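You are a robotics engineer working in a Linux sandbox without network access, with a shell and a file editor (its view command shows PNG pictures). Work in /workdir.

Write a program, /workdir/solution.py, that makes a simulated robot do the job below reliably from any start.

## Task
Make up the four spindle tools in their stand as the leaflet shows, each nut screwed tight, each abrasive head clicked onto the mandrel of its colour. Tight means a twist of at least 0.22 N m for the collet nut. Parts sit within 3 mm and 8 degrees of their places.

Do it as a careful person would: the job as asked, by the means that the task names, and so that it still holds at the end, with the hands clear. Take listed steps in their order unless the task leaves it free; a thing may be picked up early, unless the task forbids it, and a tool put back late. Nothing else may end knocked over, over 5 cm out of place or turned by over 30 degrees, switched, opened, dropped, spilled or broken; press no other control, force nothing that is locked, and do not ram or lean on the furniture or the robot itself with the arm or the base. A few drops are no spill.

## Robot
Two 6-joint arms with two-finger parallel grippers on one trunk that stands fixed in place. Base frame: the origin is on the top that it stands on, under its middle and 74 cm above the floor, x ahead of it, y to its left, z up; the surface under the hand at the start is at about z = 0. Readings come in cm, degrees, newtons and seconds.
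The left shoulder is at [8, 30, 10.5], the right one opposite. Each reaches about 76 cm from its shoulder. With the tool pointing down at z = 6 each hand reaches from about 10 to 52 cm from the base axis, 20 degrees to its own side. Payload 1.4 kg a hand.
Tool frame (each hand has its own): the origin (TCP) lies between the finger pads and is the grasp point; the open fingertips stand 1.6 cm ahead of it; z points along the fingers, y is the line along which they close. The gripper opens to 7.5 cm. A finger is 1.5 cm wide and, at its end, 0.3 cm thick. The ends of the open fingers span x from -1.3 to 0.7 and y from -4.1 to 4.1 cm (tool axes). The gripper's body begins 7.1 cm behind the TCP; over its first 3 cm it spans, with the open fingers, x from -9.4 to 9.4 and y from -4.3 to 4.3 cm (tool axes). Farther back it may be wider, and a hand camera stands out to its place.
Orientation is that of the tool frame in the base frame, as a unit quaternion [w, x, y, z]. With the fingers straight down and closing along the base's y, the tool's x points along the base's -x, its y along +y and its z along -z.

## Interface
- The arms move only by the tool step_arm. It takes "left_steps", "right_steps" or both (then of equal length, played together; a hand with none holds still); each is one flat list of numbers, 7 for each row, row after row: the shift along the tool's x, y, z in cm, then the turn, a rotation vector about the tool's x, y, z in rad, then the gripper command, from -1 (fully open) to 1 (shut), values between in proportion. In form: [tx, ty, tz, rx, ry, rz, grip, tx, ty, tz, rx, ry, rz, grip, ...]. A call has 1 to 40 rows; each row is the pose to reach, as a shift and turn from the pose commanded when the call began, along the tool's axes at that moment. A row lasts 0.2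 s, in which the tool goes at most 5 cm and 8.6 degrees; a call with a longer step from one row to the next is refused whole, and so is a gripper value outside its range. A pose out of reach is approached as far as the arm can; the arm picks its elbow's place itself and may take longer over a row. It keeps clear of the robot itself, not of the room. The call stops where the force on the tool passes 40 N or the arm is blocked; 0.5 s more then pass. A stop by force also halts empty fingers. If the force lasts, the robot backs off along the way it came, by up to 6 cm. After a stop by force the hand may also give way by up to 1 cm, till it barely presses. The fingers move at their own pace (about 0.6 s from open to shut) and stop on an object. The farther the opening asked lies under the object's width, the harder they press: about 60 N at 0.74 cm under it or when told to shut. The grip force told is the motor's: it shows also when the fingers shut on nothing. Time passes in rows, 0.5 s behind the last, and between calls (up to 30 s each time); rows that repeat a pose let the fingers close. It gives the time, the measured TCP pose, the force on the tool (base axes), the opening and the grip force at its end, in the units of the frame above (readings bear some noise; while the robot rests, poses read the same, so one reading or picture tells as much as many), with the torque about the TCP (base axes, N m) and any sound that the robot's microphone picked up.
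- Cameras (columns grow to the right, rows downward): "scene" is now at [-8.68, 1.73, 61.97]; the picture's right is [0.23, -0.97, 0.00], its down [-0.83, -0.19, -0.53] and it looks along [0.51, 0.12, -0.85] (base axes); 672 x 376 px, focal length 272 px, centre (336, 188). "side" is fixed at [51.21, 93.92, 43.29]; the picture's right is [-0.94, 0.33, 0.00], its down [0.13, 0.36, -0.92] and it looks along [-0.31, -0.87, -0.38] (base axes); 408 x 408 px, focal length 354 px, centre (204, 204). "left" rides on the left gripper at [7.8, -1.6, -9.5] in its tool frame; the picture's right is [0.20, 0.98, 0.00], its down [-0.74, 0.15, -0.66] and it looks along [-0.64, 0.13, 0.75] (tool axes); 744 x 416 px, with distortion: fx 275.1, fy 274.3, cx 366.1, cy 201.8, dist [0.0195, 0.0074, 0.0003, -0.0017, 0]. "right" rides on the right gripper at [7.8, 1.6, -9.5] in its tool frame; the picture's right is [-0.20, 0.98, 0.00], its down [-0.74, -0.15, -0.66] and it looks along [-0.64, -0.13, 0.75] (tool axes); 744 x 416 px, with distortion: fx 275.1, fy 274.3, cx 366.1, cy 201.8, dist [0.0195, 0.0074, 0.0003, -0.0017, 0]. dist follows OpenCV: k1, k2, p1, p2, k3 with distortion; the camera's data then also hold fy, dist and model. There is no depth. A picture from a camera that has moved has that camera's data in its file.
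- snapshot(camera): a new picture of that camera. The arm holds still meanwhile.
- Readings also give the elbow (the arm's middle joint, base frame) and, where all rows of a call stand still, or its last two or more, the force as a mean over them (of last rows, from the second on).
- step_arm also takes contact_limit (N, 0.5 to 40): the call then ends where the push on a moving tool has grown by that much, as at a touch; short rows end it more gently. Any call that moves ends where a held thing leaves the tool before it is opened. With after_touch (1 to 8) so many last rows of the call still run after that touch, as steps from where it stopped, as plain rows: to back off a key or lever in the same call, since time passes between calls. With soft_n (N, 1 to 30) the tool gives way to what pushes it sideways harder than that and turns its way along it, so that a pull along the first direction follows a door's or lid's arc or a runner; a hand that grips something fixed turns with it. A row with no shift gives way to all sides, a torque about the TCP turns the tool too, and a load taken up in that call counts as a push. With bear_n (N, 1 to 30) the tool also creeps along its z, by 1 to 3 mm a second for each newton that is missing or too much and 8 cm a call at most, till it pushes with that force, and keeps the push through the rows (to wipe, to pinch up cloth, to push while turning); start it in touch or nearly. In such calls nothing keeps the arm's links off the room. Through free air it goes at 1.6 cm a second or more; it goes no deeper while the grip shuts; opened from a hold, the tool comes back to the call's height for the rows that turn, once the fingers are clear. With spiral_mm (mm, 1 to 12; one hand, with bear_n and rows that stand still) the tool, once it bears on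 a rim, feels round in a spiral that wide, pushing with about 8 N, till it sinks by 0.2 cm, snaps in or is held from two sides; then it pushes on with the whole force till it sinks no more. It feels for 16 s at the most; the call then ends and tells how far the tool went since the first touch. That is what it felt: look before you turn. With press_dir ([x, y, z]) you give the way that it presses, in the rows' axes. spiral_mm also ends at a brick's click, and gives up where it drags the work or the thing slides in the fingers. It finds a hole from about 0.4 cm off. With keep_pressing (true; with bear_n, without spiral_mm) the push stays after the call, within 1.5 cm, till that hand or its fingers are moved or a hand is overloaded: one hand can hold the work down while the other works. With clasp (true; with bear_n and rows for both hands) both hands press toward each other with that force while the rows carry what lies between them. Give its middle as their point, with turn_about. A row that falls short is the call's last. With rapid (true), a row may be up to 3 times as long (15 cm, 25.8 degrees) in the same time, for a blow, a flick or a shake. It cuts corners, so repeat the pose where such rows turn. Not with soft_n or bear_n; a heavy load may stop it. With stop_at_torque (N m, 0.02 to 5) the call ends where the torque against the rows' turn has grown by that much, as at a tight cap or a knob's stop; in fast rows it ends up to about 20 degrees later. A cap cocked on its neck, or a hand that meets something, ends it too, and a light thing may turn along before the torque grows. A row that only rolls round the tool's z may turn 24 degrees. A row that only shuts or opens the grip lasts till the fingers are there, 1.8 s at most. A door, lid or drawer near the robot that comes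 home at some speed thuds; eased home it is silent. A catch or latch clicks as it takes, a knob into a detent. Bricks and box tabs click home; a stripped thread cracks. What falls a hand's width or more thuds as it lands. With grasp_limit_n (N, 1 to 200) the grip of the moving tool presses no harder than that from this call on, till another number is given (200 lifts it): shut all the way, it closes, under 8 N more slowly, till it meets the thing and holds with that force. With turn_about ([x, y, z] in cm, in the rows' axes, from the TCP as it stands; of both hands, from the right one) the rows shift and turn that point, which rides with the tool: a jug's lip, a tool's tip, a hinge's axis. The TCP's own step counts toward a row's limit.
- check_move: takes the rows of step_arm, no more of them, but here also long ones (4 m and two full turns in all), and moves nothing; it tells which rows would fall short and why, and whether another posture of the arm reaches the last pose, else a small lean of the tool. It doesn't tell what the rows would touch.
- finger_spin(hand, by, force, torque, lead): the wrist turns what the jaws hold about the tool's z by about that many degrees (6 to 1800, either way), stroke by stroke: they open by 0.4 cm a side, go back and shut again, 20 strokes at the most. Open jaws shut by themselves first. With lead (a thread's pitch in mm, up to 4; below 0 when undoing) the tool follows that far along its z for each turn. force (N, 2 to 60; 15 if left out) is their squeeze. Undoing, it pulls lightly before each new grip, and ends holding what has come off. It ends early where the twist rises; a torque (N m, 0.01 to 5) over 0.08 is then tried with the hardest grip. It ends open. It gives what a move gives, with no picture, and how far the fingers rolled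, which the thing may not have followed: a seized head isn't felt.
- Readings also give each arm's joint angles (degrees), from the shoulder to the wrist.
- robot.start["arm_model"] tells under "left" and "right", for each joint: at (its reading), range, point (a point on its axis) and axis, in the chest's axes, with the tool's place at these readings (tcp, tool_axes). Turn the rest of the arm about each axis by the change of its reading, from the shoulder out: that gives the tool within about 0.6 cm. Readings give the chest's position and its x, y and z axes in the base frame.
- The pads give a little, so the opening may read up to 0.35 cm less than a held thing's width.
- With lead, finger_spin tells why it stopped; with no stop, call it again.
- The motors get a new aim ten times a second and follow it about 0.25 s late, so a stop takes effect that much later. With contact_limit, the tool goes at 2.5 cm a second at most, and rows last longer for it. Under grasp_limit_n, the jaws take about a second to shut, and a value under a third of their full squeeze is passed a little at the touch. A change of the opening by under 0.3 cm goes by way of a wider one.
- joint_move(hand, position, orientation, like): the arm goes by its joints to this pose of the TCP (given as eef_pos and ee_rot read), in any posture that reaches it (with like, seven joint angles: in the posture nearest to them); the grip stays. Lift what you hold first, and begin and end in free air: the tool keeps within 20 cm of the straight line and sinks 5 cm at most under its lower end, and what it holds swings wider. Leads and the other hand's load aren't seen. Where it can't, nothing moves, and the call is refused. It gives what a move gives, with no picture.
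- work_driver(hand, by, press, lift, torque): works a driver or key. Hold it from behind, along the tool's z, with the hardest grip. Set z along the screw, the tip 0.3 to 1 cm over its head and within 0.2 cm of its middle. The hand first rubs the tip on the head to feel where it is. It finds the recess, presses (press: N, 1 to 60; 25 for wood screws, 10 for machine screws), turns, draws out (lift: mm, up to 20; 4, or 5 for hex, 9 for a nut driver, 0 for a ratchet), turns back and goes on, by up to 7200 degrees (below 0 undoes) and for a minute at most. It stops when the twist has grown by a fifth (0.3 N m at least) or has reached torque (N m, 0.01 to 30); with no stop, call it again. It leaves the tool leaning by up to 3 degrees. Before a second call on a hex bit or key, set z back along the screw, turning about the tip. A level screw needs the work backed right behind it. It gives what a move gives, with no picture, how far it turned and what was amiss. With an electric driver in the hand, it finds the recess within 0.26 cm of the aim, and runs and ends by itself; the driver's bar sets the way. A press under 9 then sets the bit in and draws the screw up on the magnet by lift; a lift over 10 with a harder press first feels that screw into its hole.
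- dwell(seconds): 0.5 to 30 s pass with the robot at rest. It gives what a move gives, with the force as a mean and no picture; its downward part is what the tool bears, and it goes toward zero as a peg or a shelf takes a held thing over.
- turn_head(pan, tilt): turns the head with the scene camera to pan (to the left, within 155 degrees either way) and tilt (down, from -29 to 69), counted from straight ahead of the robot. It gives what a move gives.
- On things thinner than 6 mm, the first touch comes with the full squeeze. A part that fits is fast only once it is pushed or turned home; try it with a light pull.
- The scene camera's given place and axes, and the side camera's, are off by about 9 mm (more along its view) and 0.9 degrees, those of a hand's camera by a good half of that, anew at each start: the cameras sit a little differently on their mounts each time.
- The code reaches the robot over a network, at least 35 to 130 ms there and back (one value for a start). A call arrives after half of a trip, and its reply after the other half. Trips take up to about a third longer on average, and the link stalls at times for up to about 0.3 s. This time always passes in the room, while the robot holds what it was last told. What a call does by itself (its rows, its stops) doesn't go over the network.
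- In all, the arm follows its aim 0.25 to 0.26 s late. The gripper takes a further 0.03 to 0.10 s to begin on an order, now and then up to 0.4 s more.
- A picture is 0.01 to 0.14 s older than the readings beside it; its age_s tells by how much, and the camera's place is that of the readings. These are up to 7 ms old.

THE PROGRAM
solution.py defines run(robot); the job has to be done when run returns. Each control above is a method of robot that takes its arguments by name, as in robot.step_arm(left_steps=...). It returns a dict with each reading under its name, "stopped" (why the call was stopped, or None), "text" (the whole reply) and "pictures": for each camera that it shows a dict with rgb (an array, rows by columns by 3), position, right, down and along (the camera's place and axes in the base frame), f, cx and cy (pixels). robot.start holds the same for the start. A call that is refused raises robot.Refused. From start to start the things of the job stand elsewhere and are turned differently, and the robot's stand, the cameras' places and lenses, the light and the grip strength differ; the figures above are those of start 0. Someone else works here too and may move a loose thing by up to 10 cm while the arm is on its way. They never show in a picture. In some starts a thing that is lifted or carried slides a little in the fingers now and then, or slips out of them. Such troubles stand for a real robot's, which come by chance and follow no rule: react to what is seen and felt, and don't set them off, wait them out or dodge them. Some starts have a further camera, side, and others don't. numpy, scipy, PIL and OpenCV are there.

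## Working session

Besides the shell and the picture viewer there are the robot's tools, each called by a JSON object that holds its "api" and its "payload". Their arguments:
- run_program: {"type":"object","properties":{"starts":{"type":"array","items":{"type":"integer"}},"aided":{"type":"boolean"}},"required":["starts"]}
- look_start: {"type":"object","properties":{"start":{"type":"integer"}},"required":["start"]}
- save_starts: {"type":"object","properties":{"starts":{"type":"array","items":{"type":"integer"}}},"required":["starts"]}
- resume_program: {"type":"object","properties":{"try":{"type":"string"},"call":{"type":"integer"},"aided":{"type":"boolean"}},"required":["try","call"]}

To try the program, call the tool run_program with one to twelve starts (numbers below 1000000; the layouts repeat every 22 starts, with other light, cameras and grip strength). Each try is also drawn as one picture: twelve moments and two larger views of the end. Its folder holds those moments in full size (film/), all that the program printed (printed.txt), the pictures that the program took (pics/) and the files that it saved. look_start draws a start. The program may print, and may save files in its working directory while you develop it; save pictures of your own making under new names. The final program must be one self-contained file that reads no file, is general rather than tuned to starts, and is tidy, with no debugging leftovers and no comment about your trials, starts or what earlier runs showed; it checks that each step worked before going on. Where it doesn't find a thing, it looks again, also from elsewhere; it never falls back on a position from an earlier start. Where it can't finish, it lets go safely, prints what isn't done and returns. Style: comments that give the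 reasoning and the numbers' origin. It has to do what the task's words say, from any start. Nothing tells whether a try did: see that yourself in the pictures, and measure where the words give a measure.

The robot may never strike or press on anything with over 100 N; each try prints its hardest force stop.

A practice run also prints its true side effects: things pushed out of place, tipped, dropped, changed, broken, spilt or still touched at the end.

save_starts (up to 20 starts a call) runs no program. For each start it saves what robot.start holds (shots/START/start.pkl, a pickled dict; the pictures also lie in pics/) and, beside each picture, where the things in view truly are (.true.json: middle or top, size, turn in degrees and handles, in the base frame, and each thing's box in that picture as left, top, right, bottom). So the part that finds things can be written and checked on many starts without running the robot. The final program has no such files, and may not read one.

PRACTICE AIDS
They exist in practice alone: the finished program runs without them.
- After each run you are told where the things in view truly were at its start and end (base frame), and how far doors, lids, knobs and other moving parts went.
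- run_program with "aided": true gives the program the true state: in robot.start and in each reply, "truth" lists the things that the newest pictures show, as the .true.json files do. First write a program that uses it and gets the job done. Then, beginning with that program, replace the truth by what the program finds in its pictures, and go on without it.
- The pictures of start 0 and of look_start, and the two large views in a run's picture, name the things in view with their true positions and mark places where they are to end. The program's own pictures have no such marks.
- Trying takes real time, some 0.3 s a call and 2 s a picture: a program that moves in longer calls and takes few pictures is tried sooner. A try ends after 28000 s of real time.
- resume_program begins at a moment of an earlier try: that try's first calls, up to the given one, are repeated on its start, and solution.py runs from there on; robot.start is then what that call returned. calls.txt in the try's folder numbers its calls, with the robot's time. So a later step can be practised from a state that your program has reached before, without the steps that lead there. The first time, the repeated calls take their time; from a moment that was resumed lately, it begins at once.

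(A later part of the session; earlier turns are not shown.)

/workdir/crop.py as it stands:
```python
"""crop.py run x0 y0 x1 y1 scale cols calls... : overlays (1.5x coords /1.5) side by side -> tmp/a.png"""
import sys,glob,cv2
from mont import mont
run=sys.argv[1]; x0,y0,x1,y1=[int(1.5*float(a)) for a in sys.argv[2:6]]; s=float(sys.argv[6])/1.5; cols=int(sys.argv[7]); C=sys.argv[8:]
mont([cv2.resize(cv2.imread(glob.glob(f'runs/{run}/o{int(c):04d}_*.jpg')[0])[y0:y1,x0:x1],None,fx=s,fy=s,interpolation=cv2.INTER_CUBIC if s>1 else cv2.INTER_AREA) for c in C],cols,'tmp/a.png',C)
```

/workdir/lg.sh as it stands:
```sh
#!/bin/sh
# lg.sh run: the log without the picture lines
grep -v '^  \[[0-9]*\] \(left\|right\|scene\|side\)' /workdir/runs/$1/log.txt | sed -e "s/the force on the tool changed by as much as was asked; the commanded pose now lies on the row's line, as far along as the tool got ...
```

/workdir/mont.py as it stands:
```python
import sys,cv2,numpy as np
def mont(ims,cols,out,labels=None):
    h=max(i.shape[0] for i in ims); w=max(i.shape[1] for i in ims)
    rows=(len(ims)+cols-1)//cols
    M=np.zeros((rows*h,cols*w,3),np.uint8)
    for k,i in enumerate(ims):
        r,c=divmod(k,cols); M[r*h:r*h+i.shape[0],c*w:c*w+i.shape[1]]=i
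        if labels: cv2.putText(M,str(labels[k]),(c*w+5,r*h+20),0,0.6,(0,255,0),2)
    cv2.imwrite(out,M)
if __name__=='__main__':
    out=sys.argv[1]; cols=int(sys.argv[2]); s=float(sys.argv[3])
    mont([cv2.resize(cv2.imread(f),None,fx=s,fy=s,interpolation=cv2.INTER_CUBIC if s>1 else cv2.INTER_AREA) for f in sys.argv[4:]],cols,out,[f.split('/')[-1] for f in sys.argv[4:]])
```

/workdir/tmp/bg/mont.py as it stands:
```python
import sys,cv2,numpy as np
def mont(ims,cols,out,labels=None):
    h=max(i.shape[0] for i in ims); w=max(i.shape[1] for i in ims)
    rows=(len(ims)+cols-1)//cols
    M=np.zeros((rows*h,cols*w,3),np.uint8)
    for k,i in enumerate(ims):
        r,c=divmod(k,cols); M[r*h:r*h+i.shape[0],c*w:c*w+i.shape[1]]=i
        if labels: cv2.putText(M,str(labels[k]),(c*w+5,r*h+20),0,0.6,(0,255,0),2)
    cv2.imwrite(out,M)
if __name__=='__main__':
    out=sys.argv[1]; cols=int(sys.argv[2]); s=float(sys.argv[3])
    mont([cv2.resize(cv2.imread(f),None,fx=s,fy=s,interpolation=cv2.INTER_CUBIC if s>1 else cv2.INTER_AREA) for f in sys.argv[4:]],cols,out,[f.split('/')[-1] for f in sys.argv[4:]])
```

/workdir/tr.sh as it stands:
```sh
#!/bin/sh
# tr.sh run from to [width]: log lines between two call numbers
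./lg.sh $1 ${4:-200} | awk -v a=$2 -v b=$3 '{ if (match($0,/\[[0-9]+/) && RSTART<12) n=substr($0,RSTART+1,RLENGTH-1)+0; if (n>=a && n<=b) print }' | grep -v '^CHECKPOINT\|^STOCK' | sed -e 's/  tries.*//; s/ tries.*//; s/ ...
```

View /workdir/tmp/a.png

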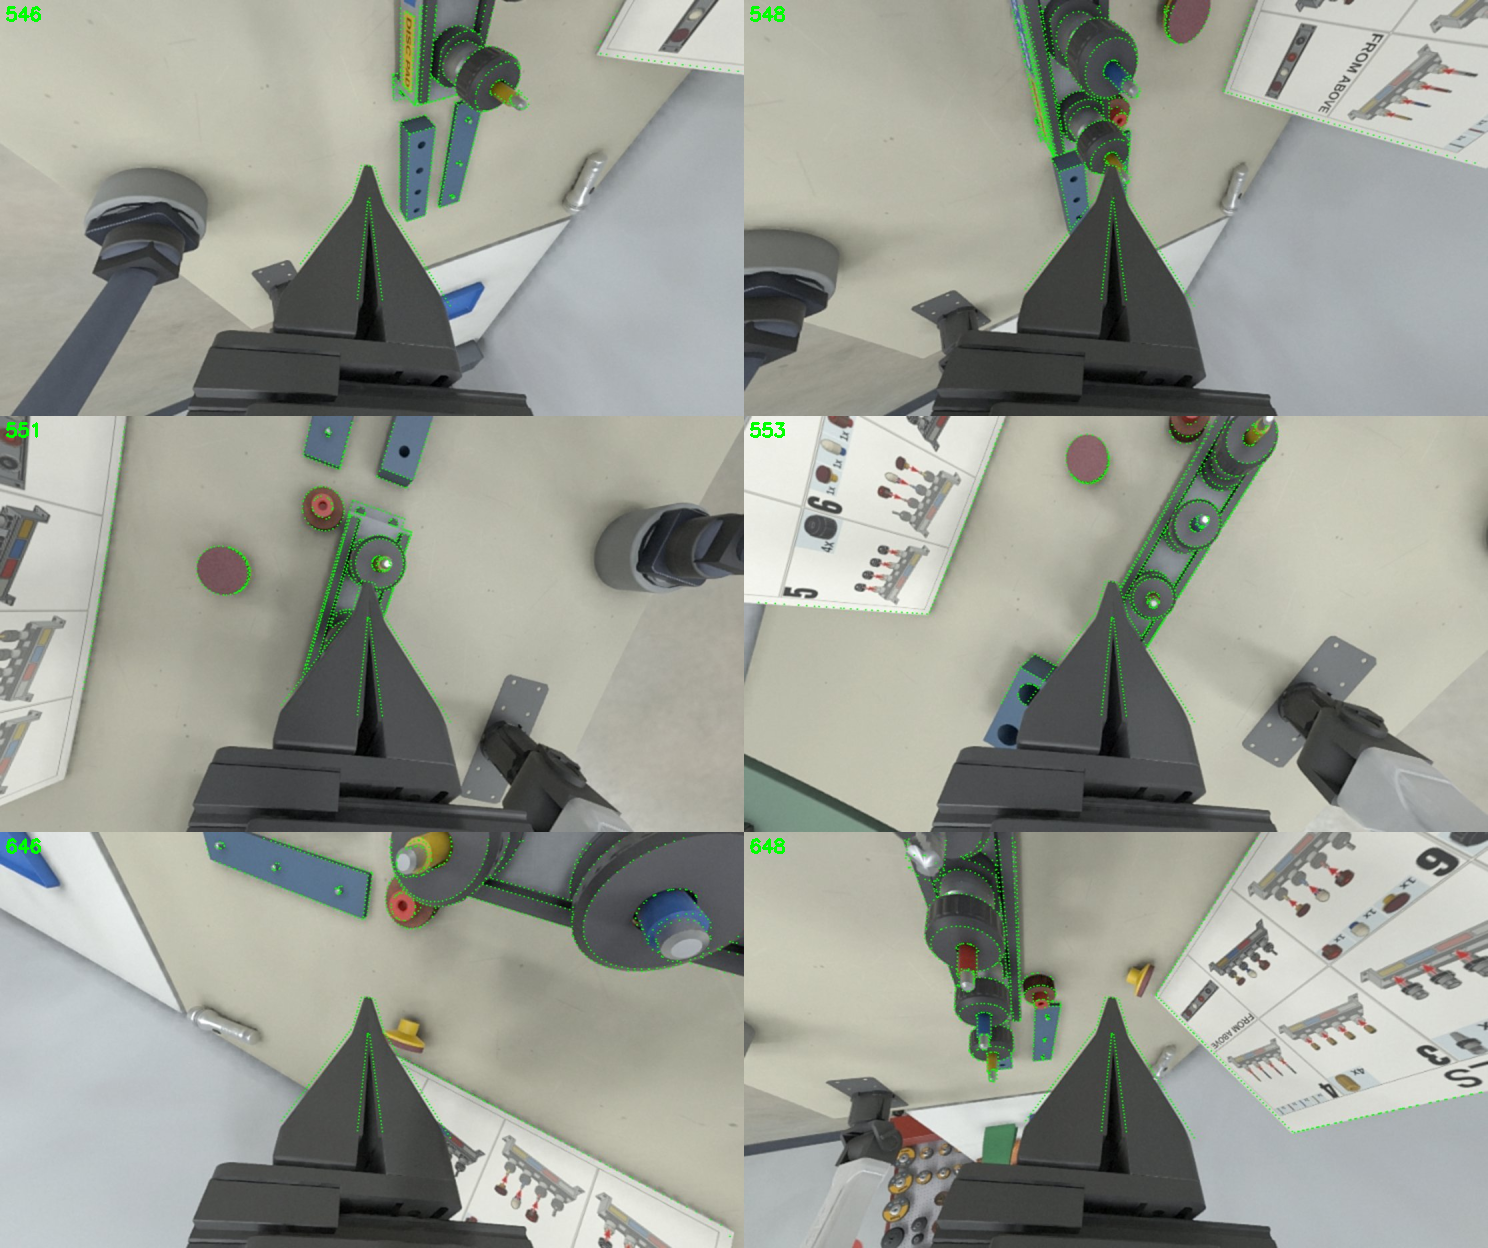

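```bash
cd /workdir; for s in 112 114 116 118 123 125 127 131; do echo "=== $s"; ./lg.sh 031_start$s 150 | grep 'TROUBLE\|INJECT' | grep -v 'felt bob' | sed -e 's/ t[0-9.]* y[-0-9.]*$//' | head -24; done
```

```text
=== 112
TROUBLE [209] the collet is not where it was
[255 t529] INJECT DROP collet (19.88,0.28,9.11)
TROUBLE [257] the collet slipped out of the fingers
[324 t677] INJECT DROP router bit (40.27,-26.61,10.82)
TROUBLE [326] the router bit slipped out of the fingers
TROUBLE [347] the fingers did not shut on the router bit
TROUBLE [350] there is no sure way to the red mandrel
[411 t819] INJECT DROP yellow mandrel (38.12,-20.47,14.92)
TROUBLE [413] the yellow mandrel slipped out of the fingers
TROUBLE [510] the router bit is not where it was
TROUBLE [735] the left arm would have met the robot
TROUBLE [736] the left arm would have met the robot
TROUBLE [743] the right arm would have met the robot
TROUBLE [750] the left arm would have met the robot
TROUBLE [753] the left arm would have met the robot
TROUBLE [757] the left arm would have met the robot
TROUBLE [763] the left arm would have met the robot
TROUBLE [764] the left arm would have met the robot
TROUBLE [767] the left arm would have met the robot
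TROUBLE [772] the right arm would have met the robot
TROUBLE [777] the right arm would have met the robot
TROUBLE [787] the left arm would have met the robot
TROUBLE [790] the left arm would have met the robot
=== 114
[209 t427] INJECT DROP collet (45.88,43.18,12.88)
TROUBLE [211] the collet slipped out of the fingers
[297 t559] INJECT DROP router bit (40.68,4.00,13.63)
TROUBLE [299] the router bit slipped out of the fingers
[321 t612] INJECT DROP red mandrel (35.20,2.62,8.01)
TROUBLE [323] the red mandrel slipped out of the fingers
[564 t1113] INJECT DROP flap wheel (19.27,15.58,9.09)
TROUBLE [566] the flap wheel slipped out of the fingers
TROUBLE [618] the disc pad is not where it was
[671 t1320] INJECT DROP disc pad (29.83,11.97,19.25)
TROUBLE [673] the disc pad slipped out of the fingers
TROUBLE [703] the disc pad is not where it was
=== 116
TROUBLE [184] the collet is not where it was
[196 t390] INJECT DROP collet (53.14,26.74,10.09)
TROUBLE [198] the collet slipped out of the fingers
[316 t558] INJECT DROP red mandrel (36.28,0.31,14.74)
TROUBLE [318] the red mandrel slipped out of the fingers
[340 t610] INJECT DROP blue mandrel (35.63,-29.86,7.40)
TROUBLE [342] the blue mandrel slipped out of the fingers
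[530 t928] INJECT DROP flap wheel (45.65,-7.41,8.07)
TROUBLE [532] the flap wheel slipped out of the fingers
[575 t1017] INJECT DROP disc pad (41.84,-11.40,13.56)
TROUBLE [577] the disc pad slipped out of the fingers
TROUBLE [665] the disc pad is not where it was
=== 118
[203 t390] INJECT DROP collet (26.16,27.17,4.12)
TROUBLE [205] the collet slipped out of the fingers
TROUBLE [247] the collet slipped out of the fingers
TROUBLE [270] the collet slipped out of the fingers
[329 t641] INJECT DROP router bit (36.30,-10.19,6.42)
TROUBLE [331] the router bit slipped out of the fingers
[371 t717] INJECT DROP red mandrel (35.36,14.99,14.68)
TROUBLE [373] the red mandrel slipped out of the fingers
=== 123
[193 t349] INJECT DROP collet (42.53,30.51,15.14)
TROUBLE [195] the collet slipped out of the fingers
TROUBLE [313] the left arm cannot reach
TROUBLE [321] the red mandrel is not where it was
[331 t627] INJECT DROP blue mandrel (38.44,6.78,14.02)
TROUBLE [333] the blue mandrel slipped out of the fingers
TROUBLE [404] the blue mandrel is not where it was
TROUBLE [462] the nut is not where it was
[520 t1000] INJECT DROP flap wheel (45.14,15.24,14.19)
TROUBLE [522] the flap wheel slipped out of the fingers
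[642 t1296] INJECT DROP disc pad (37.90,12.05,18.03)
TROUBLE [644] the disc pad slipped out of the fingers
=== 125
TROUBLE [71] the left arm would have met the robot
[192 t414] INJECT DROP collet (30.46,45.81,7.99)
TROUBLE [194] the collet slipped out of the fingers
TROUBLE [236] there is no sure way to the collet
TROUBLE [250] there is no sure way to the collet
[336 t755] INJECT DROP red mandrel (30.67,-15.38,9.24)
TROUBLE [338] the red mandrel slipped out of the fingers
[360 t801] INJECT DROP blue mandrel (35.58,-15.12,13.30)
TROUBLE [362] the blue mandrel slipped out of the fingers
[383 t844] INJECT DROP yellow mandrel (32.67,-9.94,14.93)
TROUBLE [385] the yellow mandrel slipped out of the fingers
[717 t1504] INJECT DROP disc pad (38.04,1.67,16.64)
TROUBLE [719] the disc pad slipped out of the fingers
=== 127
[163 t348] INJECT DROP collet (45.54,6.53,8.73)
TROUBLE [165] the collet slipped out of the fingers
TROUBLE [180] the collet is not where it was
TROUBLE [386] the nut slipped out of the fingers
TROUBLE [387] the right arm was stopped on its way: stopped in row 1 (right hand): the held thing left the tool; the commanded pose is now the measure
[588 t1088] INJECT DROP disc pad (43.38,-30.99,17.77)
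TROUBLE [590] the disc pad slipped out of the fingers
TROUBLE [705] the disc pad is not where it was
TROUBLE [708] the disc pad is not where it was
=== 131
TROUBLE [161] the collet is not where it was
[173 t350] INJECT DROP collet (53.75,20.03,11.51)
TROUBLE [175] the collet slipped out of the fingers
TROUBLE [260] there is no sure way to the collet
[333 t664] INJECT DROP router bit (36.49,-35.44,7.16)
TROUBLE [335] the router bit slipped out of the fingers
[378 t755] INJECT DROP red mandrel (38.89,-20.96,13.81)
TROUBLE [380] the red mandrel slipped out of the fingers
[636 t1193] INJECT DROP disc pad (37.85,-16.39,18.95)
TROUBLE [638] the disc pad slipped out of the fingers
[679 t1287] INJECT DROP flap wheel (36.28,2.91,18.22)
TROUBLE [681] the flap wheel slipped out of the fingers
TROUBLE [769] the disc pad is not where it was
```

```bash
cd /workdir; cat src/f_planning.py src/g_motion.py
```

```text
# ---------------------------------------------------------------------------------------------
# Planning. The arm is a set of balls; a ball's distance from a convex solid is taken as its
# largest distance from any face's plane, which is never too optimistic.
# ---------------------------------------------------------------------------------------------

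FULL_OPENING = 7.5
FAR = 3.                                    # gaps wider than this are all the same
HIGH = np.array([-15, 5, -45, 0]) * DEG     # shoulder to wrist: the hand drawn in, 30 cm up
PARKED = {name: np.r_[np.sign(y) * 60 * DEG, HIGH, 0] for name, (_, y, _) in BASES.items()}
OVERHEAD = 11.                              # clears the tallest loose thing, a chuck on a strip
FINGER_GAPS = (.7, .5, .35)                 # between each open finger and the part, as room allows

# How high on itself each part is held, how far ahead of the TCP, and how wide it is there.
# The collet is taken by the very tips, which must stay above the chuck that it goes into.
GRIPS = {kind: SimpleNamespace(height=height, depth=depth, width=width)
         for kinds, height, depth, width in (
             (['chuck'], 8.3, .5, 3.2), (['collet'], 2.65, 1.2, 2.38), (['nut'], 1.1, .9, 4.22),
             (['router bit', 'red mandrel', 'blue mandrel', 'yellow mandrel'], 5.8, .6, .98),
             (['flap wheel'], 2.7, .8, 4.36), (['felt bob'], 2.5, .8, 3.2), (['disc pad'], 2.65, .8, 5))
         for kind in kinds}
LEANS, SPINS = np.arange(-136, 140, 4) * DEG, np.arange(0, 360, 10) * DEG
SLANTS = np.array([turn(Y, pitch * DEG) @ turn(X, roll * DEG) @ DOWN            # of a hand over the table
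                   for pitch, roll in zip(*grid(range(-60, 50, 10), range(-30, 31, 15)))])


def grasp_of(kind, lean, spin, depth=None):
    """The tool in a part's frame. The fingers close across the part's axis, come from the side
    opposite to spin, and lean away from that axis, the camera's side lowest."""
    grip = GRIPS[kind]
    offset = shift((.1, 0, 0) - np.multiply.outer(grip.depth if depth is None else depth, UP))
    return shift(UP * grip.height) @ turn(Z, spin) @ turn(Y, -lean) @ DOWN @ offset


def backed_off(tools, distance):
    """The tool moved up as steeply as it can within the plane of its fingers, so that neither
    of them sweeps the part between them."""
    closing = axis_of(tools, Y)
    return shift(np.multiply.outer(distance, unit(UP - closing * closing[..., Z:]))) @ tools


def pinch(shape, grasps):
    """For each grasp, the middle and the width of what lies between the fingers, and by how much
    that width hangs on the hand's aim: a sure grasp is the same 2 mm farther in or out."""
    points = np.vstack([shape.points, probes_of(shape)[0].reshape(-1, 3)[::25]])
    x, y, z = np.moveaxis(carry(inverse(grasps), points), -1, 0)
    inside = np.minimum(np.minimum(1.66 - z, .56 - x), (x - .9 * z + 2.05) / 1.35)  # of a finger's outline
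    y = np.where(z > -4.5, y, FULL_OPENING)                 # what would touch the palm does not fit
    (low, high), (sure_low, sure_high) = ((np.where(inside > margin, y, FAR).min(1), np.where(inside > margin, y, -FAR).max(1))
                                          for margin in (-.25, .2))
    return (low + high) / 2, high - low, (high - sure_high) + (sure_low - low)


def hand_balls(arm, width):
    """Rows of x, y, z and radius in the tool frame; away from the tips they are padded."""
    balls = []
    for z, back, count, inner, thick in ((1.5, -.6, 3, 0, .32), (.8, -1.3, 4, 0, .42),
                                         (0, -2, 4, 0, .56), (-1, -2.9, 4, 0, .85),
                                         (-2, -3.9, 4, .1, 1.25), (-3.3, -5.4, 4, .2, 1.85),
                                         (-4.6, -8, 5, .3, 2.4), (-5.8, -9.8, 6, .2, 2.75)):
        balls += [(x, side * (width + inner + thick) / 2, z, (thick - inner) / 2) for side in (-1, 1)
                  for x in np.linspace(back + thick / 3, .56 - thick / 3, count)]
    balls += [(x, y, -7.6, 1.7) for x in np.linspace(-8.5, -.4, 5) for y in (-3.1, -1, 1, 3.1)]
    side = place(CAMERA_MOUNTS[arm.name])[Y]
    balls += [(8.5, side, -10.8, 2.1)] + [(x, side * (x + 4) / 12, -11.7, 1.4) for x in (0, 2, 4, 6)]
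    return np.array(balls + [(-8, 0, -9.8, 2.3), (-4.4, 0, -11.5, 3.7), (-4.4, 0, -15.5, 3.7)])


LIMB_BALLS = {1: np.array([(0, 0, z, 4.2) for z in (3, 9, 15, 21, 26.4)]),
              2: np.array([(x, 0, 6 * min(x / 6, 1), 4.5) for x in (6, 12, 18, 24.5)]),
              3: np.array([(0, 0, -7, 4.2), (6.7, 0, -6.7, 4.7)])}


def load_balls(shape, in_hand):
    """Points on a held part's rims."""
    points = shape.points[::2]
    return np.c_[carry(in_hand, points), np.zeros(len(points))]


def landing_tilts(shape, grasps, hand):
    """How a held part is tilted when it meets the table, for each grasp and each slant of the
    hand; infinite where the hand would meet the table first."""
    ups = np.einsum('nij,sj->nsi', grasps[:, :3, :3], SLANTS[:, Z, :3])         # in the part's frame
    tilts, known = np.arccos(ups[..., Z].clip(-1, 1)), np.linspace(0, np.pi, 37)
    lowest = np.interp(tilts, known, (turn(X, known)[:, Z, :3] @ shape.points.T).min(1))
    gap = (ups * place(grasps)[:, None]).sum(-1) - lowest + (SLANTS[:, Z, :3] @ hand[:, :3].T - hand[:, 3]).min(1)
    return np.where(gap > .05, tilts, np.inf)


def gaps(centres, radii, obstacles, floor=0.):
    """The smallest gap, for each row of balls, to the floor and the obstacles."""
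    flat, radius = centres.reshape(-1, 3), np.resize(radii, centres.size // 3)
    x, y, z = np.ascontiguousarray(flat.T)
    gap = np.minimum(z - radius - floor, FAR)
    for shape, pose in obstacles:
        corners = carry(pose, shape.points)
        low, high = corners.min(0) - FAR, corners.max(0) + FAR
        near = np.flatnonzero((y + radius > low[Y]) & (y - radius < high[Y]))
        near = near[(z[near] - radius[near] < high[Z]) & (x[near] + radius[near] > low[X]) &
                    (x[near] - radius[near] < high[X])]
        if len(near):
            local = (flat[near] - place(pose)) @ pose[:3, :3]
            apart = np.min([(local @ s.planes[:, :3].T + s.planes[:, 3]).max(1) for s in shape.solids], 0)
            gap[near] = np.minimum(gap[near], apart - radius[near])
    return gap.reshape(centres.shape[:-1]).min(-1)


def overlap(one, other):
    """Whether the axis of either body runs through the other."""
    return any(gaps(carry(a.pose, np.outer((.2, .5, .8), UP * a.shape.height)), 0, [(b.shape, b.pose)], -FAR) < .2
               for a, b in ((one, other), (other, one)))


def self_gap(arm, joints, hand):
    """How far a hand's balls are from where the robot refuses to go; it judges by its readings."""
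    frames = shift(BASES[arm.name]) @ chain(joints)
    return np.min([gaps(carry(inverse(frame) @ frames[:, 6], hand[:, :3]), hand[:, 3], [(shape, np.eye(4))], -99)
                   for frame, shape in [(np.eye(4), KEEP_OUT)] + [(frames[:, k], s) for k, s in OWN_LIMBS.items()]], 0)


def above(arm, joints):
    """The joints 7 cm straight up, leaning outward as far as the wrist then needs; a list of one or none."""
    tool, across = arm.tool(joints), np.array([np.sin(joints[0]), -np.cos(joints[0]), 0])
    found = arm.joints_for(np.array([nudged(tool, np.r_[7 * UP, across * lean * DEG]) for lean in range(0, 41, 5)]))
    return list(found[joint_room(found) > 3 * DEG][:1])


def screened(points, eyes, body):
    """For each eye and point, whether the box round a body lies between them."""
    eyes, points = (carry(inverse(body.pose), p).astype(np.float32) for p in (eyes, points))
    sides = np.float32([body.shape.points.min(0) + .3, body.shape.points.max(0) - .3])
    enter, leave = 0, 1
    for k in (X, Y, Z):
        run = points[:, k] - eyes[:, k, None] + 1e-6
        low, high = ((side[k] - eyes[:, k, None]) / run for side in sides)
        enter, leave = np.maximum(enter, np.minimum(low, high)), np.minimum(leave, np.maximum(low, high))
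    return enter < leave


def worth_seeing(points, cameras, near, screens):
    """How well a hand's camera sees each point from each pose: best from close by and above."""
    local = carry(inverse(cameras), points)
    across, down = (local[..., k] / np.maximum(local[..., Z], .1) for k in (X, Y))
    # The picture spans 1.3 by 0.72 each way; the fingers fill a wedge from its middle down.
    shown = (abs(across) < 1.2) & (abs(down) < .66) & (down < np.maximum(-.2, abs(across) - .7))
    for body in screens:
        shown &= ~screened(points, place(cameras), body)
    distance = norm(local)
    steep = np.clip(2 * (place(cameras)[:, Z:] - points[:, Z]) / distance - .4, 0, 1)
    return (shown * np.minimum(1, near / distance) * steep / (1 + .3 * across**2)).astype(np.float32)


class Planner:
    def __init__(self, world):
        self.world, self.clutter = world, []

    def obstacles(self, arm, without):
        """What an arm may run into: the things, and the other arm. To be without that is to have it parked."""
        bodies = [b for b in self.world.bodies + self.clutter if b not in without and b.holder is not arm]
        other = self.world.other(arm)
        frames = other.frames(PARKED[other.name] if other in without else other.joints)
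        limbs = [(shape, frames[k]) for k, shape in LIMBS.items()] + [(STALK, frames[6])]
        limbs += [(shape, frames[6] @ shift((0, side * other.width / 2, 0))) for side, shape in FINGERS.items()]
        return [(b.shape, self.world.pose_of(b)) for b in bodies] + [(FOOTINGS, np.eye(4))], limbs

    def clearance(self, arm, joints, width, load=None, without=()):
        """At each row of joints the gap round the arm, and the height of its lowest point.
        The load is a held part's balls."""
        frames, hand = arm.frames(joints), hand_balls(arm, width)
        hand = hand if load is None else np.vstack([hand, load])
        balls = {6: hand, 2: LIMB_BALLS[2], 3: LIMB_BALLS[3]}
        centres = np.concatenate([carry(frames[:, k], b[:, :3]) for k, b in balls.items()], 1)
        radii = np.concatenate([b[:, 3] for b in balls.values()])
        things, limbs = self.obstacles(arm, without)
        # The robot keeps its arms a centimetre farther apart than they are thick.
        gap = np.minimum(gaps(centres, radii, things), gaps(centres, radii + 1, limbs, -99))
        own = self_gap(arm, joints, hand)   # has its margin built in, so it only has to be positive
        return np.where(own > 0, gap, np.minimum(gap, own)), (centres[..., Z] - radii).min(1)

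    def path(self, arm, goal, width):
        """Corners of a free path in joint space: straight if it can be, else by way of height.
        Since things may have been moved, it keeps overhead except near its ends."""
        load = load_balls(arm.load.shape, arm.load.pose) if arm.load else None
        start = arm.joints
        end_gaps, end_lows = self.clearance(arm, np.array([start, goal]), width, load)

        def grade(corners):
            """3 for a roomy path overhead, 2 for a roomy one, 1 for a tight one, 0 if it is blocked."""
            joints = np.vstack([np.linspace(a, b, int(abs(b - a).max() / (2 * DEG)) + 2)
                                for a, b in zip(corners, corners[1:])])
            tips = place(arm.tool(joints))
            off = tips[:, None] - tips[[0, -1]]
            gap, low = self.clearance(arm, joints, width, load)
            # Near its ends a path cannot be asked for more room than the ends have.
            tight, roomy = ((gap > (end_gaps - .2 * abs(end_gaps) - .05 + growth * norm(off)).min(1).clip(max=most)).all()
                            for growth, most in ((.05, .7), (.2, 2.5)))
            high = (low > (end_lows - 1 + .5 * norm(off[..., :2])).min(1).clip(max=OVERHEAD)).all()
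            return int(tight) + roomy + (roomy and high)

        def raised(joints, part):
            return np.r_[joints[0], joints[1:5] + part * (HIGH - joints[1:5]), joints[5]]

        def escape(joints, towards):
            """Short steps out of a tight corner, each to more room and height and toward the other end."""
            for count in range(8):
                steps = self.world.random.normal(size=(200, 6)) * (1.5 + count) * DEG
                (half, _), (gap, low) = (self.clearance(arm, joints + part * steps, width, load) for part in (.5, 1))
                worth = np.minimum(gap, half + .3) + .15 * low.clip(max=OVERHEAD + 2) - 2 * norm(joints + steps - towards)
                joints = joints + steps[np.where(joint_room(joints + steps) > 3 * DEG, worth, -np.inf).argmax()]
                yield joints

        def best_of(ways):
            best, found = 0, None
            for way in sorted(ways, key=lambda way: abs(np.diff([start, *way, goal], axis=0)).max(1).sum() + .2 * len(way)):
                best, found = max((best, found), (grade([start, *way, goal]), way + [goal]), key=lambda b: b[0])
                if best == 3:
                    break
            return best, found

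        ways = [[]] + [[raised((start + goal) / 2, part)] for part in (.3, .6)]
        outs, ins = ([[], above(arm, end)] + [[raised(end, part)] for part in (.3, .6, 1)] +
                     [above(arm, end) + [raised(end, 1)]] for end in (start, goal))
        best, found = best_of(ways + [out + into[::-1] for out in outs for into in ins])
        for _ in range(3):
            if best < 2:
                outs, ins = ([way[:n] + [raised(way[n - 1], 1)] * high for n in (2, 4, 8) for high in (0, 1)]
                             for way in (list(escape(start, goal)), list(escape(goal, start))))
                ways = [out + into[::-1] for out in [[]] + outs for into in [[]] + ins]
                best, found = max((best, found), best_of(ways), key=lambda b: b[0])
        return found

    def viewpoint(self, arm, points, weights, near, around=None, screens=()):
        """Corners of a path to where the hand's camera sees the most weight of these points, and
        what each is worth from there. Closer than near is worth no more. If joints are given to
        stay around, the view is sought there."""
        random = self.world.random
        if around is None:
            towards = points[weights > 0] - BASES[arm.name]
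            bearings = (np.arctan2(towards[:, Y], towards[:, X]) / DEG).clip(-140, 140)
            low = (max(bearings.min() - 40, -130), -40, -50, -70, -50, -112)
            high = (min(bearings.max() + 40, 130), 70, 60, -5, 50, 112)
            joints, around, hurry = random.uniform(low, high, (12000, 6)) * DEG, arm.joints, .06
        else:
            joints, hurry = around + (random.normal(size=(4000, 6)) * (6, 14, 14, 18, 10, 15) - (0, 10, 5, 0, 0, 0)) * DEG, .4
        cameras = arm.tool(joints) @ arm.mount()
        keep = (cameras[:, Z, Z] < -.4) & (place(cameras)[:, Z] > OVERHEAD + 7) & (joint_room(joints) > 3 * DEG)
        joints, cameras = joints[keep], cameras[keep]
        worth = np.vstack([worth_seeing(points, batch, near, screens) for batch in np.array_split(cameras, 30)])
        best = np.argsort(-worth @ weights * (1 - hurry * abs(joints - around).max(1)))[:600]
        for batch in np.array_split(best, 6) if len(best) > 5 else ():
            gap, low = self.clearance(arm, joints[batch], FULL_OPENING)
            for k in batch[(gap >= FAR - .5) & (low > OVERHEAD + 1.5)][:2]:
                way = self.path(arm, joints[k], FULL_OPENING)
                if way and worth[k] @ weights > 0:
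                    return way, worth[k]
        return None, 0 * weights

    def strain(self, arm, body, tools, rise, width=None, blocked=np.inf):
        """The cost of each pose of the tool round a body, as the hand comes down from a height and
        goes up again: infinite where a joint comes near its stop, and from blocked upward where
        the hand is too near to anything."""
        width = (width or GRIPS[body.kind].width) + 2 * FINGER_GAPS[-1]
        hand, cost = hand_balls(arm, width), np.full(len(tools), np.inf)
        if body.kind in SHANKS.values():    # so thin that the fingertips may brush what it lies on
            tools = shift(UP * .15) @ tools
        able = np.flatnonzero((carry(tools, hand[:, :3])[..., Z] - hand[:, 3]).min(1) > .1)
        joints = arm.joints_for(backed_off(tools[able], np.linspace(0, rise, 3)))
        room = joint_room(joints).min(0) / DEG
        able, joints, room = able[room > 4], joints[:, room > 4], room[room > 4]
        if len(able):
            gap = self.clearance(arm, joints.reshape(-1, 6), width, without=(body, self.world.other(arm)))[0]
            gap = gap.reshape(3, -1).min(0)
            # An arm that is nearly straight needs large, uncertain joint moves for small steps.
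            straight = np.maximum(-joints[..., 2].min(0) / DEG - 35, 0) / 15
            cost[able] = np.where(gap > .1, 8 / room + .25 / np.clip(gap, .1, 1) + straight, blocked + 20 * (.1 - gap))
        return cost

    def opening(self, arm, body, joints, width):
        """How far to open the fingers round a body, so that they are as clear of it as of all else."""
        def room(gap):
            around = self.clearance(arm, joints[None], width + 2 * gap, without=(body, self.world.other(arm)))[0][0]
            return min(gap, around + .1)
        return width + 2 * max(FINGER_GAPS, key=lambda gap: room(gap) + .1 * gap)
# ---------------------------------------------------------------------------------------------
# Driving the robot. Every move is given from the measured pose, so that whatever the soft
# joints left over from the move before is made up for.
# ---------------------------------------------------------------------------------------------

class Trouble(Exception):
    """A step did not work as it should."""


def row_share(joints):
    """The steps between rows of joints, as shares of the 5 cm and 8.6 degrees that a row may go."""
    tools = chain(joints)[:, 6]
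    steps = as_step(inverse(tools[:-1]) @ tools[1:])
    return np.maximum(norm(steps[:, :3]) / 4.5, norm(steps[:, 3:]) / (8.3 * DEG))


class Driver:
    def __init__(self, robot):
        self.robot, self.world = robot, World()
        self.planner, self.arms = Planner(self.world), list(self.world.arms.values())
        self.opening = {arm: FULL_OPENING for arm in self.arms}
        self.views, self.heard = [], ''
        self.read(robot.start)

    def read(self, reply):
        self.reply = reply
        self.heard += ' '.join(line for line in reply['text'].split('\n') if line.startswith('heard'))
        for arm in self.arms:
            arm.read(reply)
        return reply

    def rows(self, arm, joints, **options):
        """Plays rows of joint readings, 0.2 s each, and returns why they stopped, if they did."""
        joints = np.vstack([arm.joints, joints])
        parts = row_share(joints).astype(int) + 1
        joints = np.vstack([np.linspace(a, b, n + 1)[1:] for a, b, n in zip(joints, joints[1:], parts)])
        origin, tools = chain(arm.joints)[6], chain(joints)[:, 6]
        grip = 1 - 2 * self.opening[arm] / FULL_OPENING
        for first in range(0, len(tools), 40):
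            steps = as_step(inverse(origin) @ tools[first:first + 40])
            options[arm.name + '_steps'] = np.c_[steps, np.full(len(steps), grip)].ravel().tolist()
            if self.read(self.robot.step_arm(**options))['stopped']:
                break
            origin = tools[first:first + 40][-1]
        if arm.load and arm.width < .3:
            raise Trouble(f'the {arm.load.kind} slipped out of the fingers')
        if 'would meet' in self.reply['text']:
            raise Trouble(f'the {arm.name} arm would have met the robot')
        return self.reply['stopped']

    def follow(self, arm, corners):
        """Runs along a planned path, easing into each corner, since the arm lags by 0.25 s."""
        rows, start = [], arm.joints
        for end in corners:
            for count in itertools.count(2):
                t = np.linspace(0, 1, count + 1)[:, None]
                joints = start + (end - start) * (t - .13 * np.sin(2 * np.pi * t))
                if row_share(joints).max() < 1:
                    break
            rows, start = rows + list(joints[1:]), end
        if self.rows(arm, rows):
            raise Trouble(f'the {arm.name} arm was stopped on its way: {self.reply["stopped"]}')

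    def travel(self, arm, joints):
        way = self.planner.path(arm, joints, max(arm.width, self.opening[arm]))
        if not way:
            raise Trouble(f'no free path for the {arm.name} arm')
        self.follow(arm, way)

    def slide(self, arm, tool, step=1.2, rest=0, **options):
        """Moves the tool straight to a true pose, by so many cm a row."""
        start = arm.tool()
        change = np.r_[place(tool) - place(start), as_step(tool @ inverse(start))[3:]]
        count = int(max(norm(change[:3]) / step, norm(change[3:]) / (6 * DEG))) + 1
        joints = arm.joints_for(np.array([nudged(start, change * min(k / count, 1))
                                          for k in range(1, count + rest + 1)]))
        if joint_room(joints).min() < 0:
            raise Trouble(f'the {arm.name} arm cannot reach')
        return self.rows(arm, joints, **options)

    def grip(self, arm, opening, **options):
        self.opening[arm] = min(opening, FULL_OPENING)
        self.rows(arm, [arm.joints] * 2, **options)
        return arm.width

    def park(self, arm):
        """Draws the arm in and swings it outward, where it is out of the way and out of view."""
        if abs(arm.joints - PARKED[arm.name]).max() > 3 * DEG:
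            self.travel(arm, PARKED[arm.name])

    def picture(self, camera):
        view = self.world.view(camera, self.robot.snapshot(camera=camera)['pictures'][camera])
        self.views.append(view)
        return view

    def look(self, camera, **options):
        return self.world.fit(self.picture(camera), **options)

    def head_picture(self, point):
        pan = np.arctan2(point[Y], point[X] + 16) / DEG         # the head turns 16 cm behind the origin
        self.read(self.robot.turn_head(pan=float(pan), tilt=56.))
        return self.picture('scene')
```

```bash
cd /workdir; ./tr.sh 031_start123 296 322 220; echo ======; ./tr.sh 031_start125 66 74 300;  echo ======; ./tr.sh 031_start125 226 262 200
```

```text
[297 t564] see router bit (33.02,33.46,8.19) t1.4 y59.9 share 0.88
[297 t564] SEATED router bit True [ 0.05  0.01 -0.  ] tilt 1.4
[297 t564] leg red mandrel (32.38,-0.22,0.46) t0.2 y-0.0 left lean28 cost 1.9 
[299 t569] see red mandrel (32.38,-0.25,0.46) t0.5 y-0.0 share 0.97
[301 t570] see red mandrel (32.37,-0.22,0.46) t0.2 y-0.0 share 1.0
[305 t576] took (2.77,-0.00,5.67) t151.8 y126.5 w0.84 F[-2.9, 2.8, 0.8] T[-0.08, 0.01, -0.06]
[307 t577] see red mandrel H (2.77,0.01,5.62) t151.4 y126.3 share 0.73 -> (32.32,-0.24,4.44) t0.4 y-0.1
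[309 t582] see red mandrel H (2.78,0.01,5.54) t151.0 y126.2 share 0.8 -> (33.86,25.16,13.65) t2.8 y49.3
[313 t585] see red mandrel H (1.42,-0.05,7.54) t177.1 y130.0 share 0.82 -> (36.09,25.71,12.54) t29.1 y53.6
TROUBLE [313] the left arm cannot reach
[314 t596] SET DOWN (22.76,-17.06,0.43) t61.4 y-15.7
[315 t596] see red mandrel H (1.41,-0.05,7.53) t177.1 y130.0 share 0.26 -> (20.57,-14.31,1.24) t58.9 y-15.7
[319 t604] leg red mandrel (22.76,-17.06,0.43) t61.4 y86.3 left lean28 cost 1.9 
[321 t608] see red mandrel (22.76,-17.06,0.43) t61.4 y86.3 share 0.13
[321 t608] LOSE red mandrel (22.76,-17.06,0.43) t61.4 y86.3
  search red mandrel 1s (21,-5,0.5) t90 g29 m3.5 s0.96 | (21,-5,0.5) t70 g19 m2.3 s0.80 | (24,-13,0.5) t90 g28 m3.2 s0.65 | (23,-11,2.4) t107 g16 m1.9 s0.62 | (21,-6,0.7) t28 g16 m2.7 s0.44 | (21,-9,8.4) t169 g11 m2.4 s0
[321 t608] stock taken; missing {}
TROUBLE [321] the red mandrel is not where it was
[321 t608] leg red mandrel (20.89,-5.40,0.49) t90.0 y-66.6 right lean68 cost 4.2 
[321 t608] leg blue mandrel (32.45,-13.72,0.42) t0.1 y-0.0 left lean28 cost 2.0 
======
[67 t196] see chuck (16.16,34.08,0.00) t0.0 y-166.6 share 0.95
[70 t201] see chuck (16.12,34.08,0.00) t0.0 y-164.0 share 0.96
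  [71] step_arm {'contact_limit': 18} None ["left hand out of reach, approached as far as the arm can: row 4 (row 4: the arm would meet the robot's body; short by 0.4 cm and 0.0 degrees)"]
TROUBLE [71] the left arm would have met the robot
[72 t206] leg chuck (16.12,34.08,0.00) t0.0 y-164.0 left lean24 cost 1.9 
[74 t210] see chuck (16.12,34.12,0.00) t0.0 y-167.2 share 0.92
======
[227 t465] see collet (28.43,18.93,0.00) t0.0 y-9.7 share 0.74
[227 t465] leg collet (28.43,18.93,0.00) t0.0 y-9.7 left lean-4 cost 6.5 RELAY
[230 t479] see collet (28.30,19.78,0.00) t0.0 y-9.7 share 0.9
[230 t479] leg collet (28.30,19.78,0.00) t0.0 y-9.7 left lean28 cost 2.1 
[233 t490] see collet (28.44,18.98,0.01) t0.1 y-9.7 share 0.8
[233 t490] leg collet (28.44,18.98,0.01) t0.1 y-9.7 left lean0 cost 6.5 RELAY
[236 t505] see collet (28.34,19.83,0.01) t0.1 y-9.7 share 0.87
[236 t505] leg collet (28.34,19.83,0.01) t0.1 y-9.7 left lean28 cost 2.1 
TROUBLE [236] there is no sure way to the collet
[236 t505] leg collet (42.78,53.96,4.21) t174.0 y102.8 left lean-136 cost inf 
[236 t505] leg collet (28.34,19.83,0.01) t0.1 y-9.7 left lean36 cost 4.5 
[236 t505] leg collet (42.78,53.96,4.21) t174.0 y102.8 left lean146 cost 13.0 ASKEW 0 w2.4
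[236 t505] leg collet (28.34,19.83,0.01) t0.1 y-9.7 left lean36 cost 4.5 
[238 t521] see collet (28.62,19.37,0.01) t0.1 y-9.7 share 0.92
[238 t521] leg collet (28.62,19.37,0.01) t0.1 y-9.7 left lean32 cost 6.2 
[240 t526] see collet (28.43,18.95,0.01) t0.1 y-9.7 share 0.86
[240 t526] leg collet (28.43,18.95,0.01) t0.1 y-9.7 left lean-4 cost 6.5 RELAY
[243 t540] see collet (28.31,19.77,0.01) t0.1 y-9.7 share 0.88
[243 t540] leg collet (28.31,19.77,0.01) t0.1 y-9.7 left lean36 cost 5.0 
[246 t552] see collet (28.47,19.58,3.32) t179.9 y-9.7 share 0.79
[246 t552] leg collet (28.47,19.58,3.32) t179.9 y-9.7 left lean-180 cost 17.9 ASKEW 2 w2.6
[250 t576] see collet (28.38,19.64,0.38) t1.0 y-9.6 share 0.92
[250 t576] leg collet (28.38,19.64,0.38) t1.0 y-9.6 left lean44 cost 4.5 
TROUBLE [250] there is no sure way to the collet
[250 t576] leg collet (42.78,53.96,4.20) t174.0 y102.8 left lean-136 cost inf 
[250 t576] leg collet (28.38,19.64,0.38) t1.0 y-9.6 left lean36 cost 6.1 
[250 t576] leg collet (42.78,53.96,4.20) t174.0 y102.8 left lean147 cost 13.0 ASKEW 0 w2.4
[250 t576] leg collet (28.38,19.64,0.38) t1.0 y-9.6 left lean36 cost 6.1 
[253 t596] see collet (28.37,19.57,0.38) t1.0 y-9.6 share 0.92
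[256 t599] see collet (28.38,19.56,0.38) t1.0 y-9.7 share 0.98
[260 t605] took (1.46,0.00,3.27) t143.9 y81.8 w2.24 F[0.5, -0.1, -0.8] T[0.0, 0.0, 0.04]
[262 t606] see collet H (1.44,-0.00,3.21) t144.1 y81.8 share 0.9 -> (28.39,19.61,3.47) t0.8 y-9.6
```

```bash
cd /workdir; ./tr.sh 031_start118 236 290 220; echo ======; ./tr.sh 031_start127 378 400 300
```

```text
[237 t444] see collet (23.77,26.60,1.19) t90.4 y104.2 share 0.87
[239 t446] see collet (23.77,26.58,1.17) t90.5 y104.3 share 0.94
[244 t452] took (-2.56,-0.00,1.72) t100.2 y84.2 w2.3 F[-0.5, -0.3, 0.3] T[0.02, -0.05, 0.0]
[246 t453] see collet H (-2.59,-0.00,1.67) t100.4 y84.0 share 0.91 -> (23.73,26.57,4.31) t90.2 y104.7
  [247] step_arm {} stopped in row 28 (left hand): the held thing left the tool; the commanded pose is now the measured one ['heard: thud', 'stopped in row 28 (left hand): the held thing left the tool; the commanded pose
TROUBLE [247] the collet slipped out of the fingers
[247 t464] LOSE collet (38.01,44.69,9.90) t90.5 y90.6
[247 t464] RESTOCK {'collet': 1} ['(38.01,44.69,9.90) t90.5 y90.6']
  search collet 0s (44,34,1.2) t91 g77 m3.2 s0.93 | (41,35,1.1) t91 g74 m3.0 s0.79 | (43,35,3.2) t176 g59 m2.9 s0.37
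[257 t491] stock taken; missing {}
[257 t491] leg collet (44.34,34.02,1.16) t91.2 y71.0 left lean-64 cost 7.6 
[257 t491] leg collet (44.34,34.02,1.16) t91.2 y71.0 left lean-64 cost 7.6 
[259 t497] see collet (44.36,34.03,1.13) t90.7 y71.8 share 1.0
[262 t500] see collet (44.32,34.01,1.19) t90.9 y71.5 share 0.82
[267 t506] took (-2.56,-0.00,2.33) t115.9 y70.0 w2.27 F[2.2, -1.6, -0.7] T[0.04, -0.01, 0.02]
[269 t508] see collet H (-2.58,0.00,2.29) t116.2 y69.8 share 0.89 -> (44.08,33.80,4.20) t90.1 y72.3
  [270] step_arm {} stopped in row 9 (left hand): the held thing left the tool; the commanded pose is now the measured one ['stopped in row 9 (left hand): the held thing left the tool; the commanded pose is now the measu
TROUBLE [270] the collet slipped out of the fingers
[270 t510] LOSE collet (45.99,35.41,22.21) t106.0 y66.5
[270 t510] RESTOCK {'collet': 1} ['(45.99,35.41,22.21) t106.0 y66.5']
  search collet 0s (44,33,1.2) t90 g82 m3.6 s0.83 | (47,32,1.3) t94 g83 m3.5 s0.78 | (46,33,3.2) t178 g58 m3.0 s0.33
[278 t534] stock taken; missing {}
[278 t534] leg collet (44.35,33.14,1.17) t90.1 y-118.1 left lean-136 cost inf 
[278 t534] leg collet (44.35,33.14,1.17) t90.1 y-118.1 left lean112 cost 10.3 RELAY
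[280 t544] see collet (44.33,33.11,1.13) t91.2 y-116.1 share 0.93
[282 t546] see collet (44.27,33.14,1.22) t91.0 y-117.4 share 0.95
[287 t552] took (2.37,0.00,0.22) t68.0 y-135.9 w2.3 F[-1.7, -0.4, 0.7] T[0.0, -0.04, -0.01]
[289 t553] see collet H (2.35,-0.00,0.20) t68.4 y-135.4 share 0.85 -> (44.16,33.17,4.10) t91.0 y-117.1
[290 t566] SET DOWN (11.35,-8.47,1.20) t90.0 y-90.0
======
[378 t710] see nut (10.67,-50.92,-0.00) t0.0 y-156.9 share 0.98
[380 t712] see nut (10.68,-50.93,-0.00) t0.0 y-156.9 share 0.88
[385 t717] took (0.01,0.00,1.95) t167.9 y-109.5 w4.1 F[1.0, -3.4, 0.9] T[0.13, 0.0, 0.0]
TROUBLE [386] the nut slipped out of the fingers
[386 t719] LOSE nut (10.65,-51.04,3.20) t0.2 y-157.1
[386 t719] RESTOCK {'nut': 1} ['(10.65,-51.04,3.20) t0.2 y-157.1']
  [387] step_arm {} stopped in row 1 (right hand): the held thing left the tool; the commanded pose is now the measured one ['stopped in row 1 (right hand): the held thing left the tool; the commanded pose is now the measured one']
TROUBLE [387] the right arm was stopped on its way: stopped in row 1 (right hand): the held thing left the tool; the commanded pose is now the measured one
[387 t720] RESTOCK {'nut': 1} ['(10.65,-51.04,3.20) t0.2 y-157.1']
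  search nut 1s (11,-51,-0.0) t0 g169 m2.7 s0.88 | (11,-51,1.9) t179 g180 m2.9 s0.72 | (9,-50,2.4) t111 g130 m2.5 s0.35 | (11,-51,2.0) t93 g122 m2.3 s0.31
[395 t734] stock taken; missing {}
[395 t734] leg nut (10.57,-51.06,0.00) t0.0 y121.5 right lean16 cost 2.3 
[397 t742] see nut (10.55,-50.99,-0.00) t0.0 y121.5 share 0.91
[399 t744] see nut (10.55,-51.00,-0.00) t0.0 y121.5 share 0.93
```

```bash
cd /workdir; python crop.py 031_start125 200 60 560 300 2.0 2 227 230 233 246 256 262; cp tmp/a.png tmp/b.png; python crop.py 031_start123 200 60 560 300 2.0 2 307 309 311 313 2>/dev/null || python crop.py 031_start123 200 60 560 300 2.0 2 307 309 313 315; grep -n '^ *3[01][0-9]\b' runs/031_start123/calls.txt | cut -c1-200 | head -20
```

```text
300:300 570.3 s step_arm
301:301 570.4 s snapshot
302:302 573.1 s step_arm
303:303 573.9 s step_arm
304:304 574.7 s step_arm
305:305 575.9 s step_arm
306:306 577.4 s step_arm
307:307 577.5 s snapshot
308:308 581.7 s step_arm
309:309 581.8 s snapshot
310:310 583.4 s step_arm
311:311 584.2 s step_arm
312:312 585.0 s step_arm
313:313 585.1 s snapshot
314:314 596.1 s step_arm
315:315 596.2 s snapshot
316:316 598.5 s step_arm
317:317 600.8 s step_arm
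318:318 602.2 s step_arm
319:319 603.7 s step_arm
```

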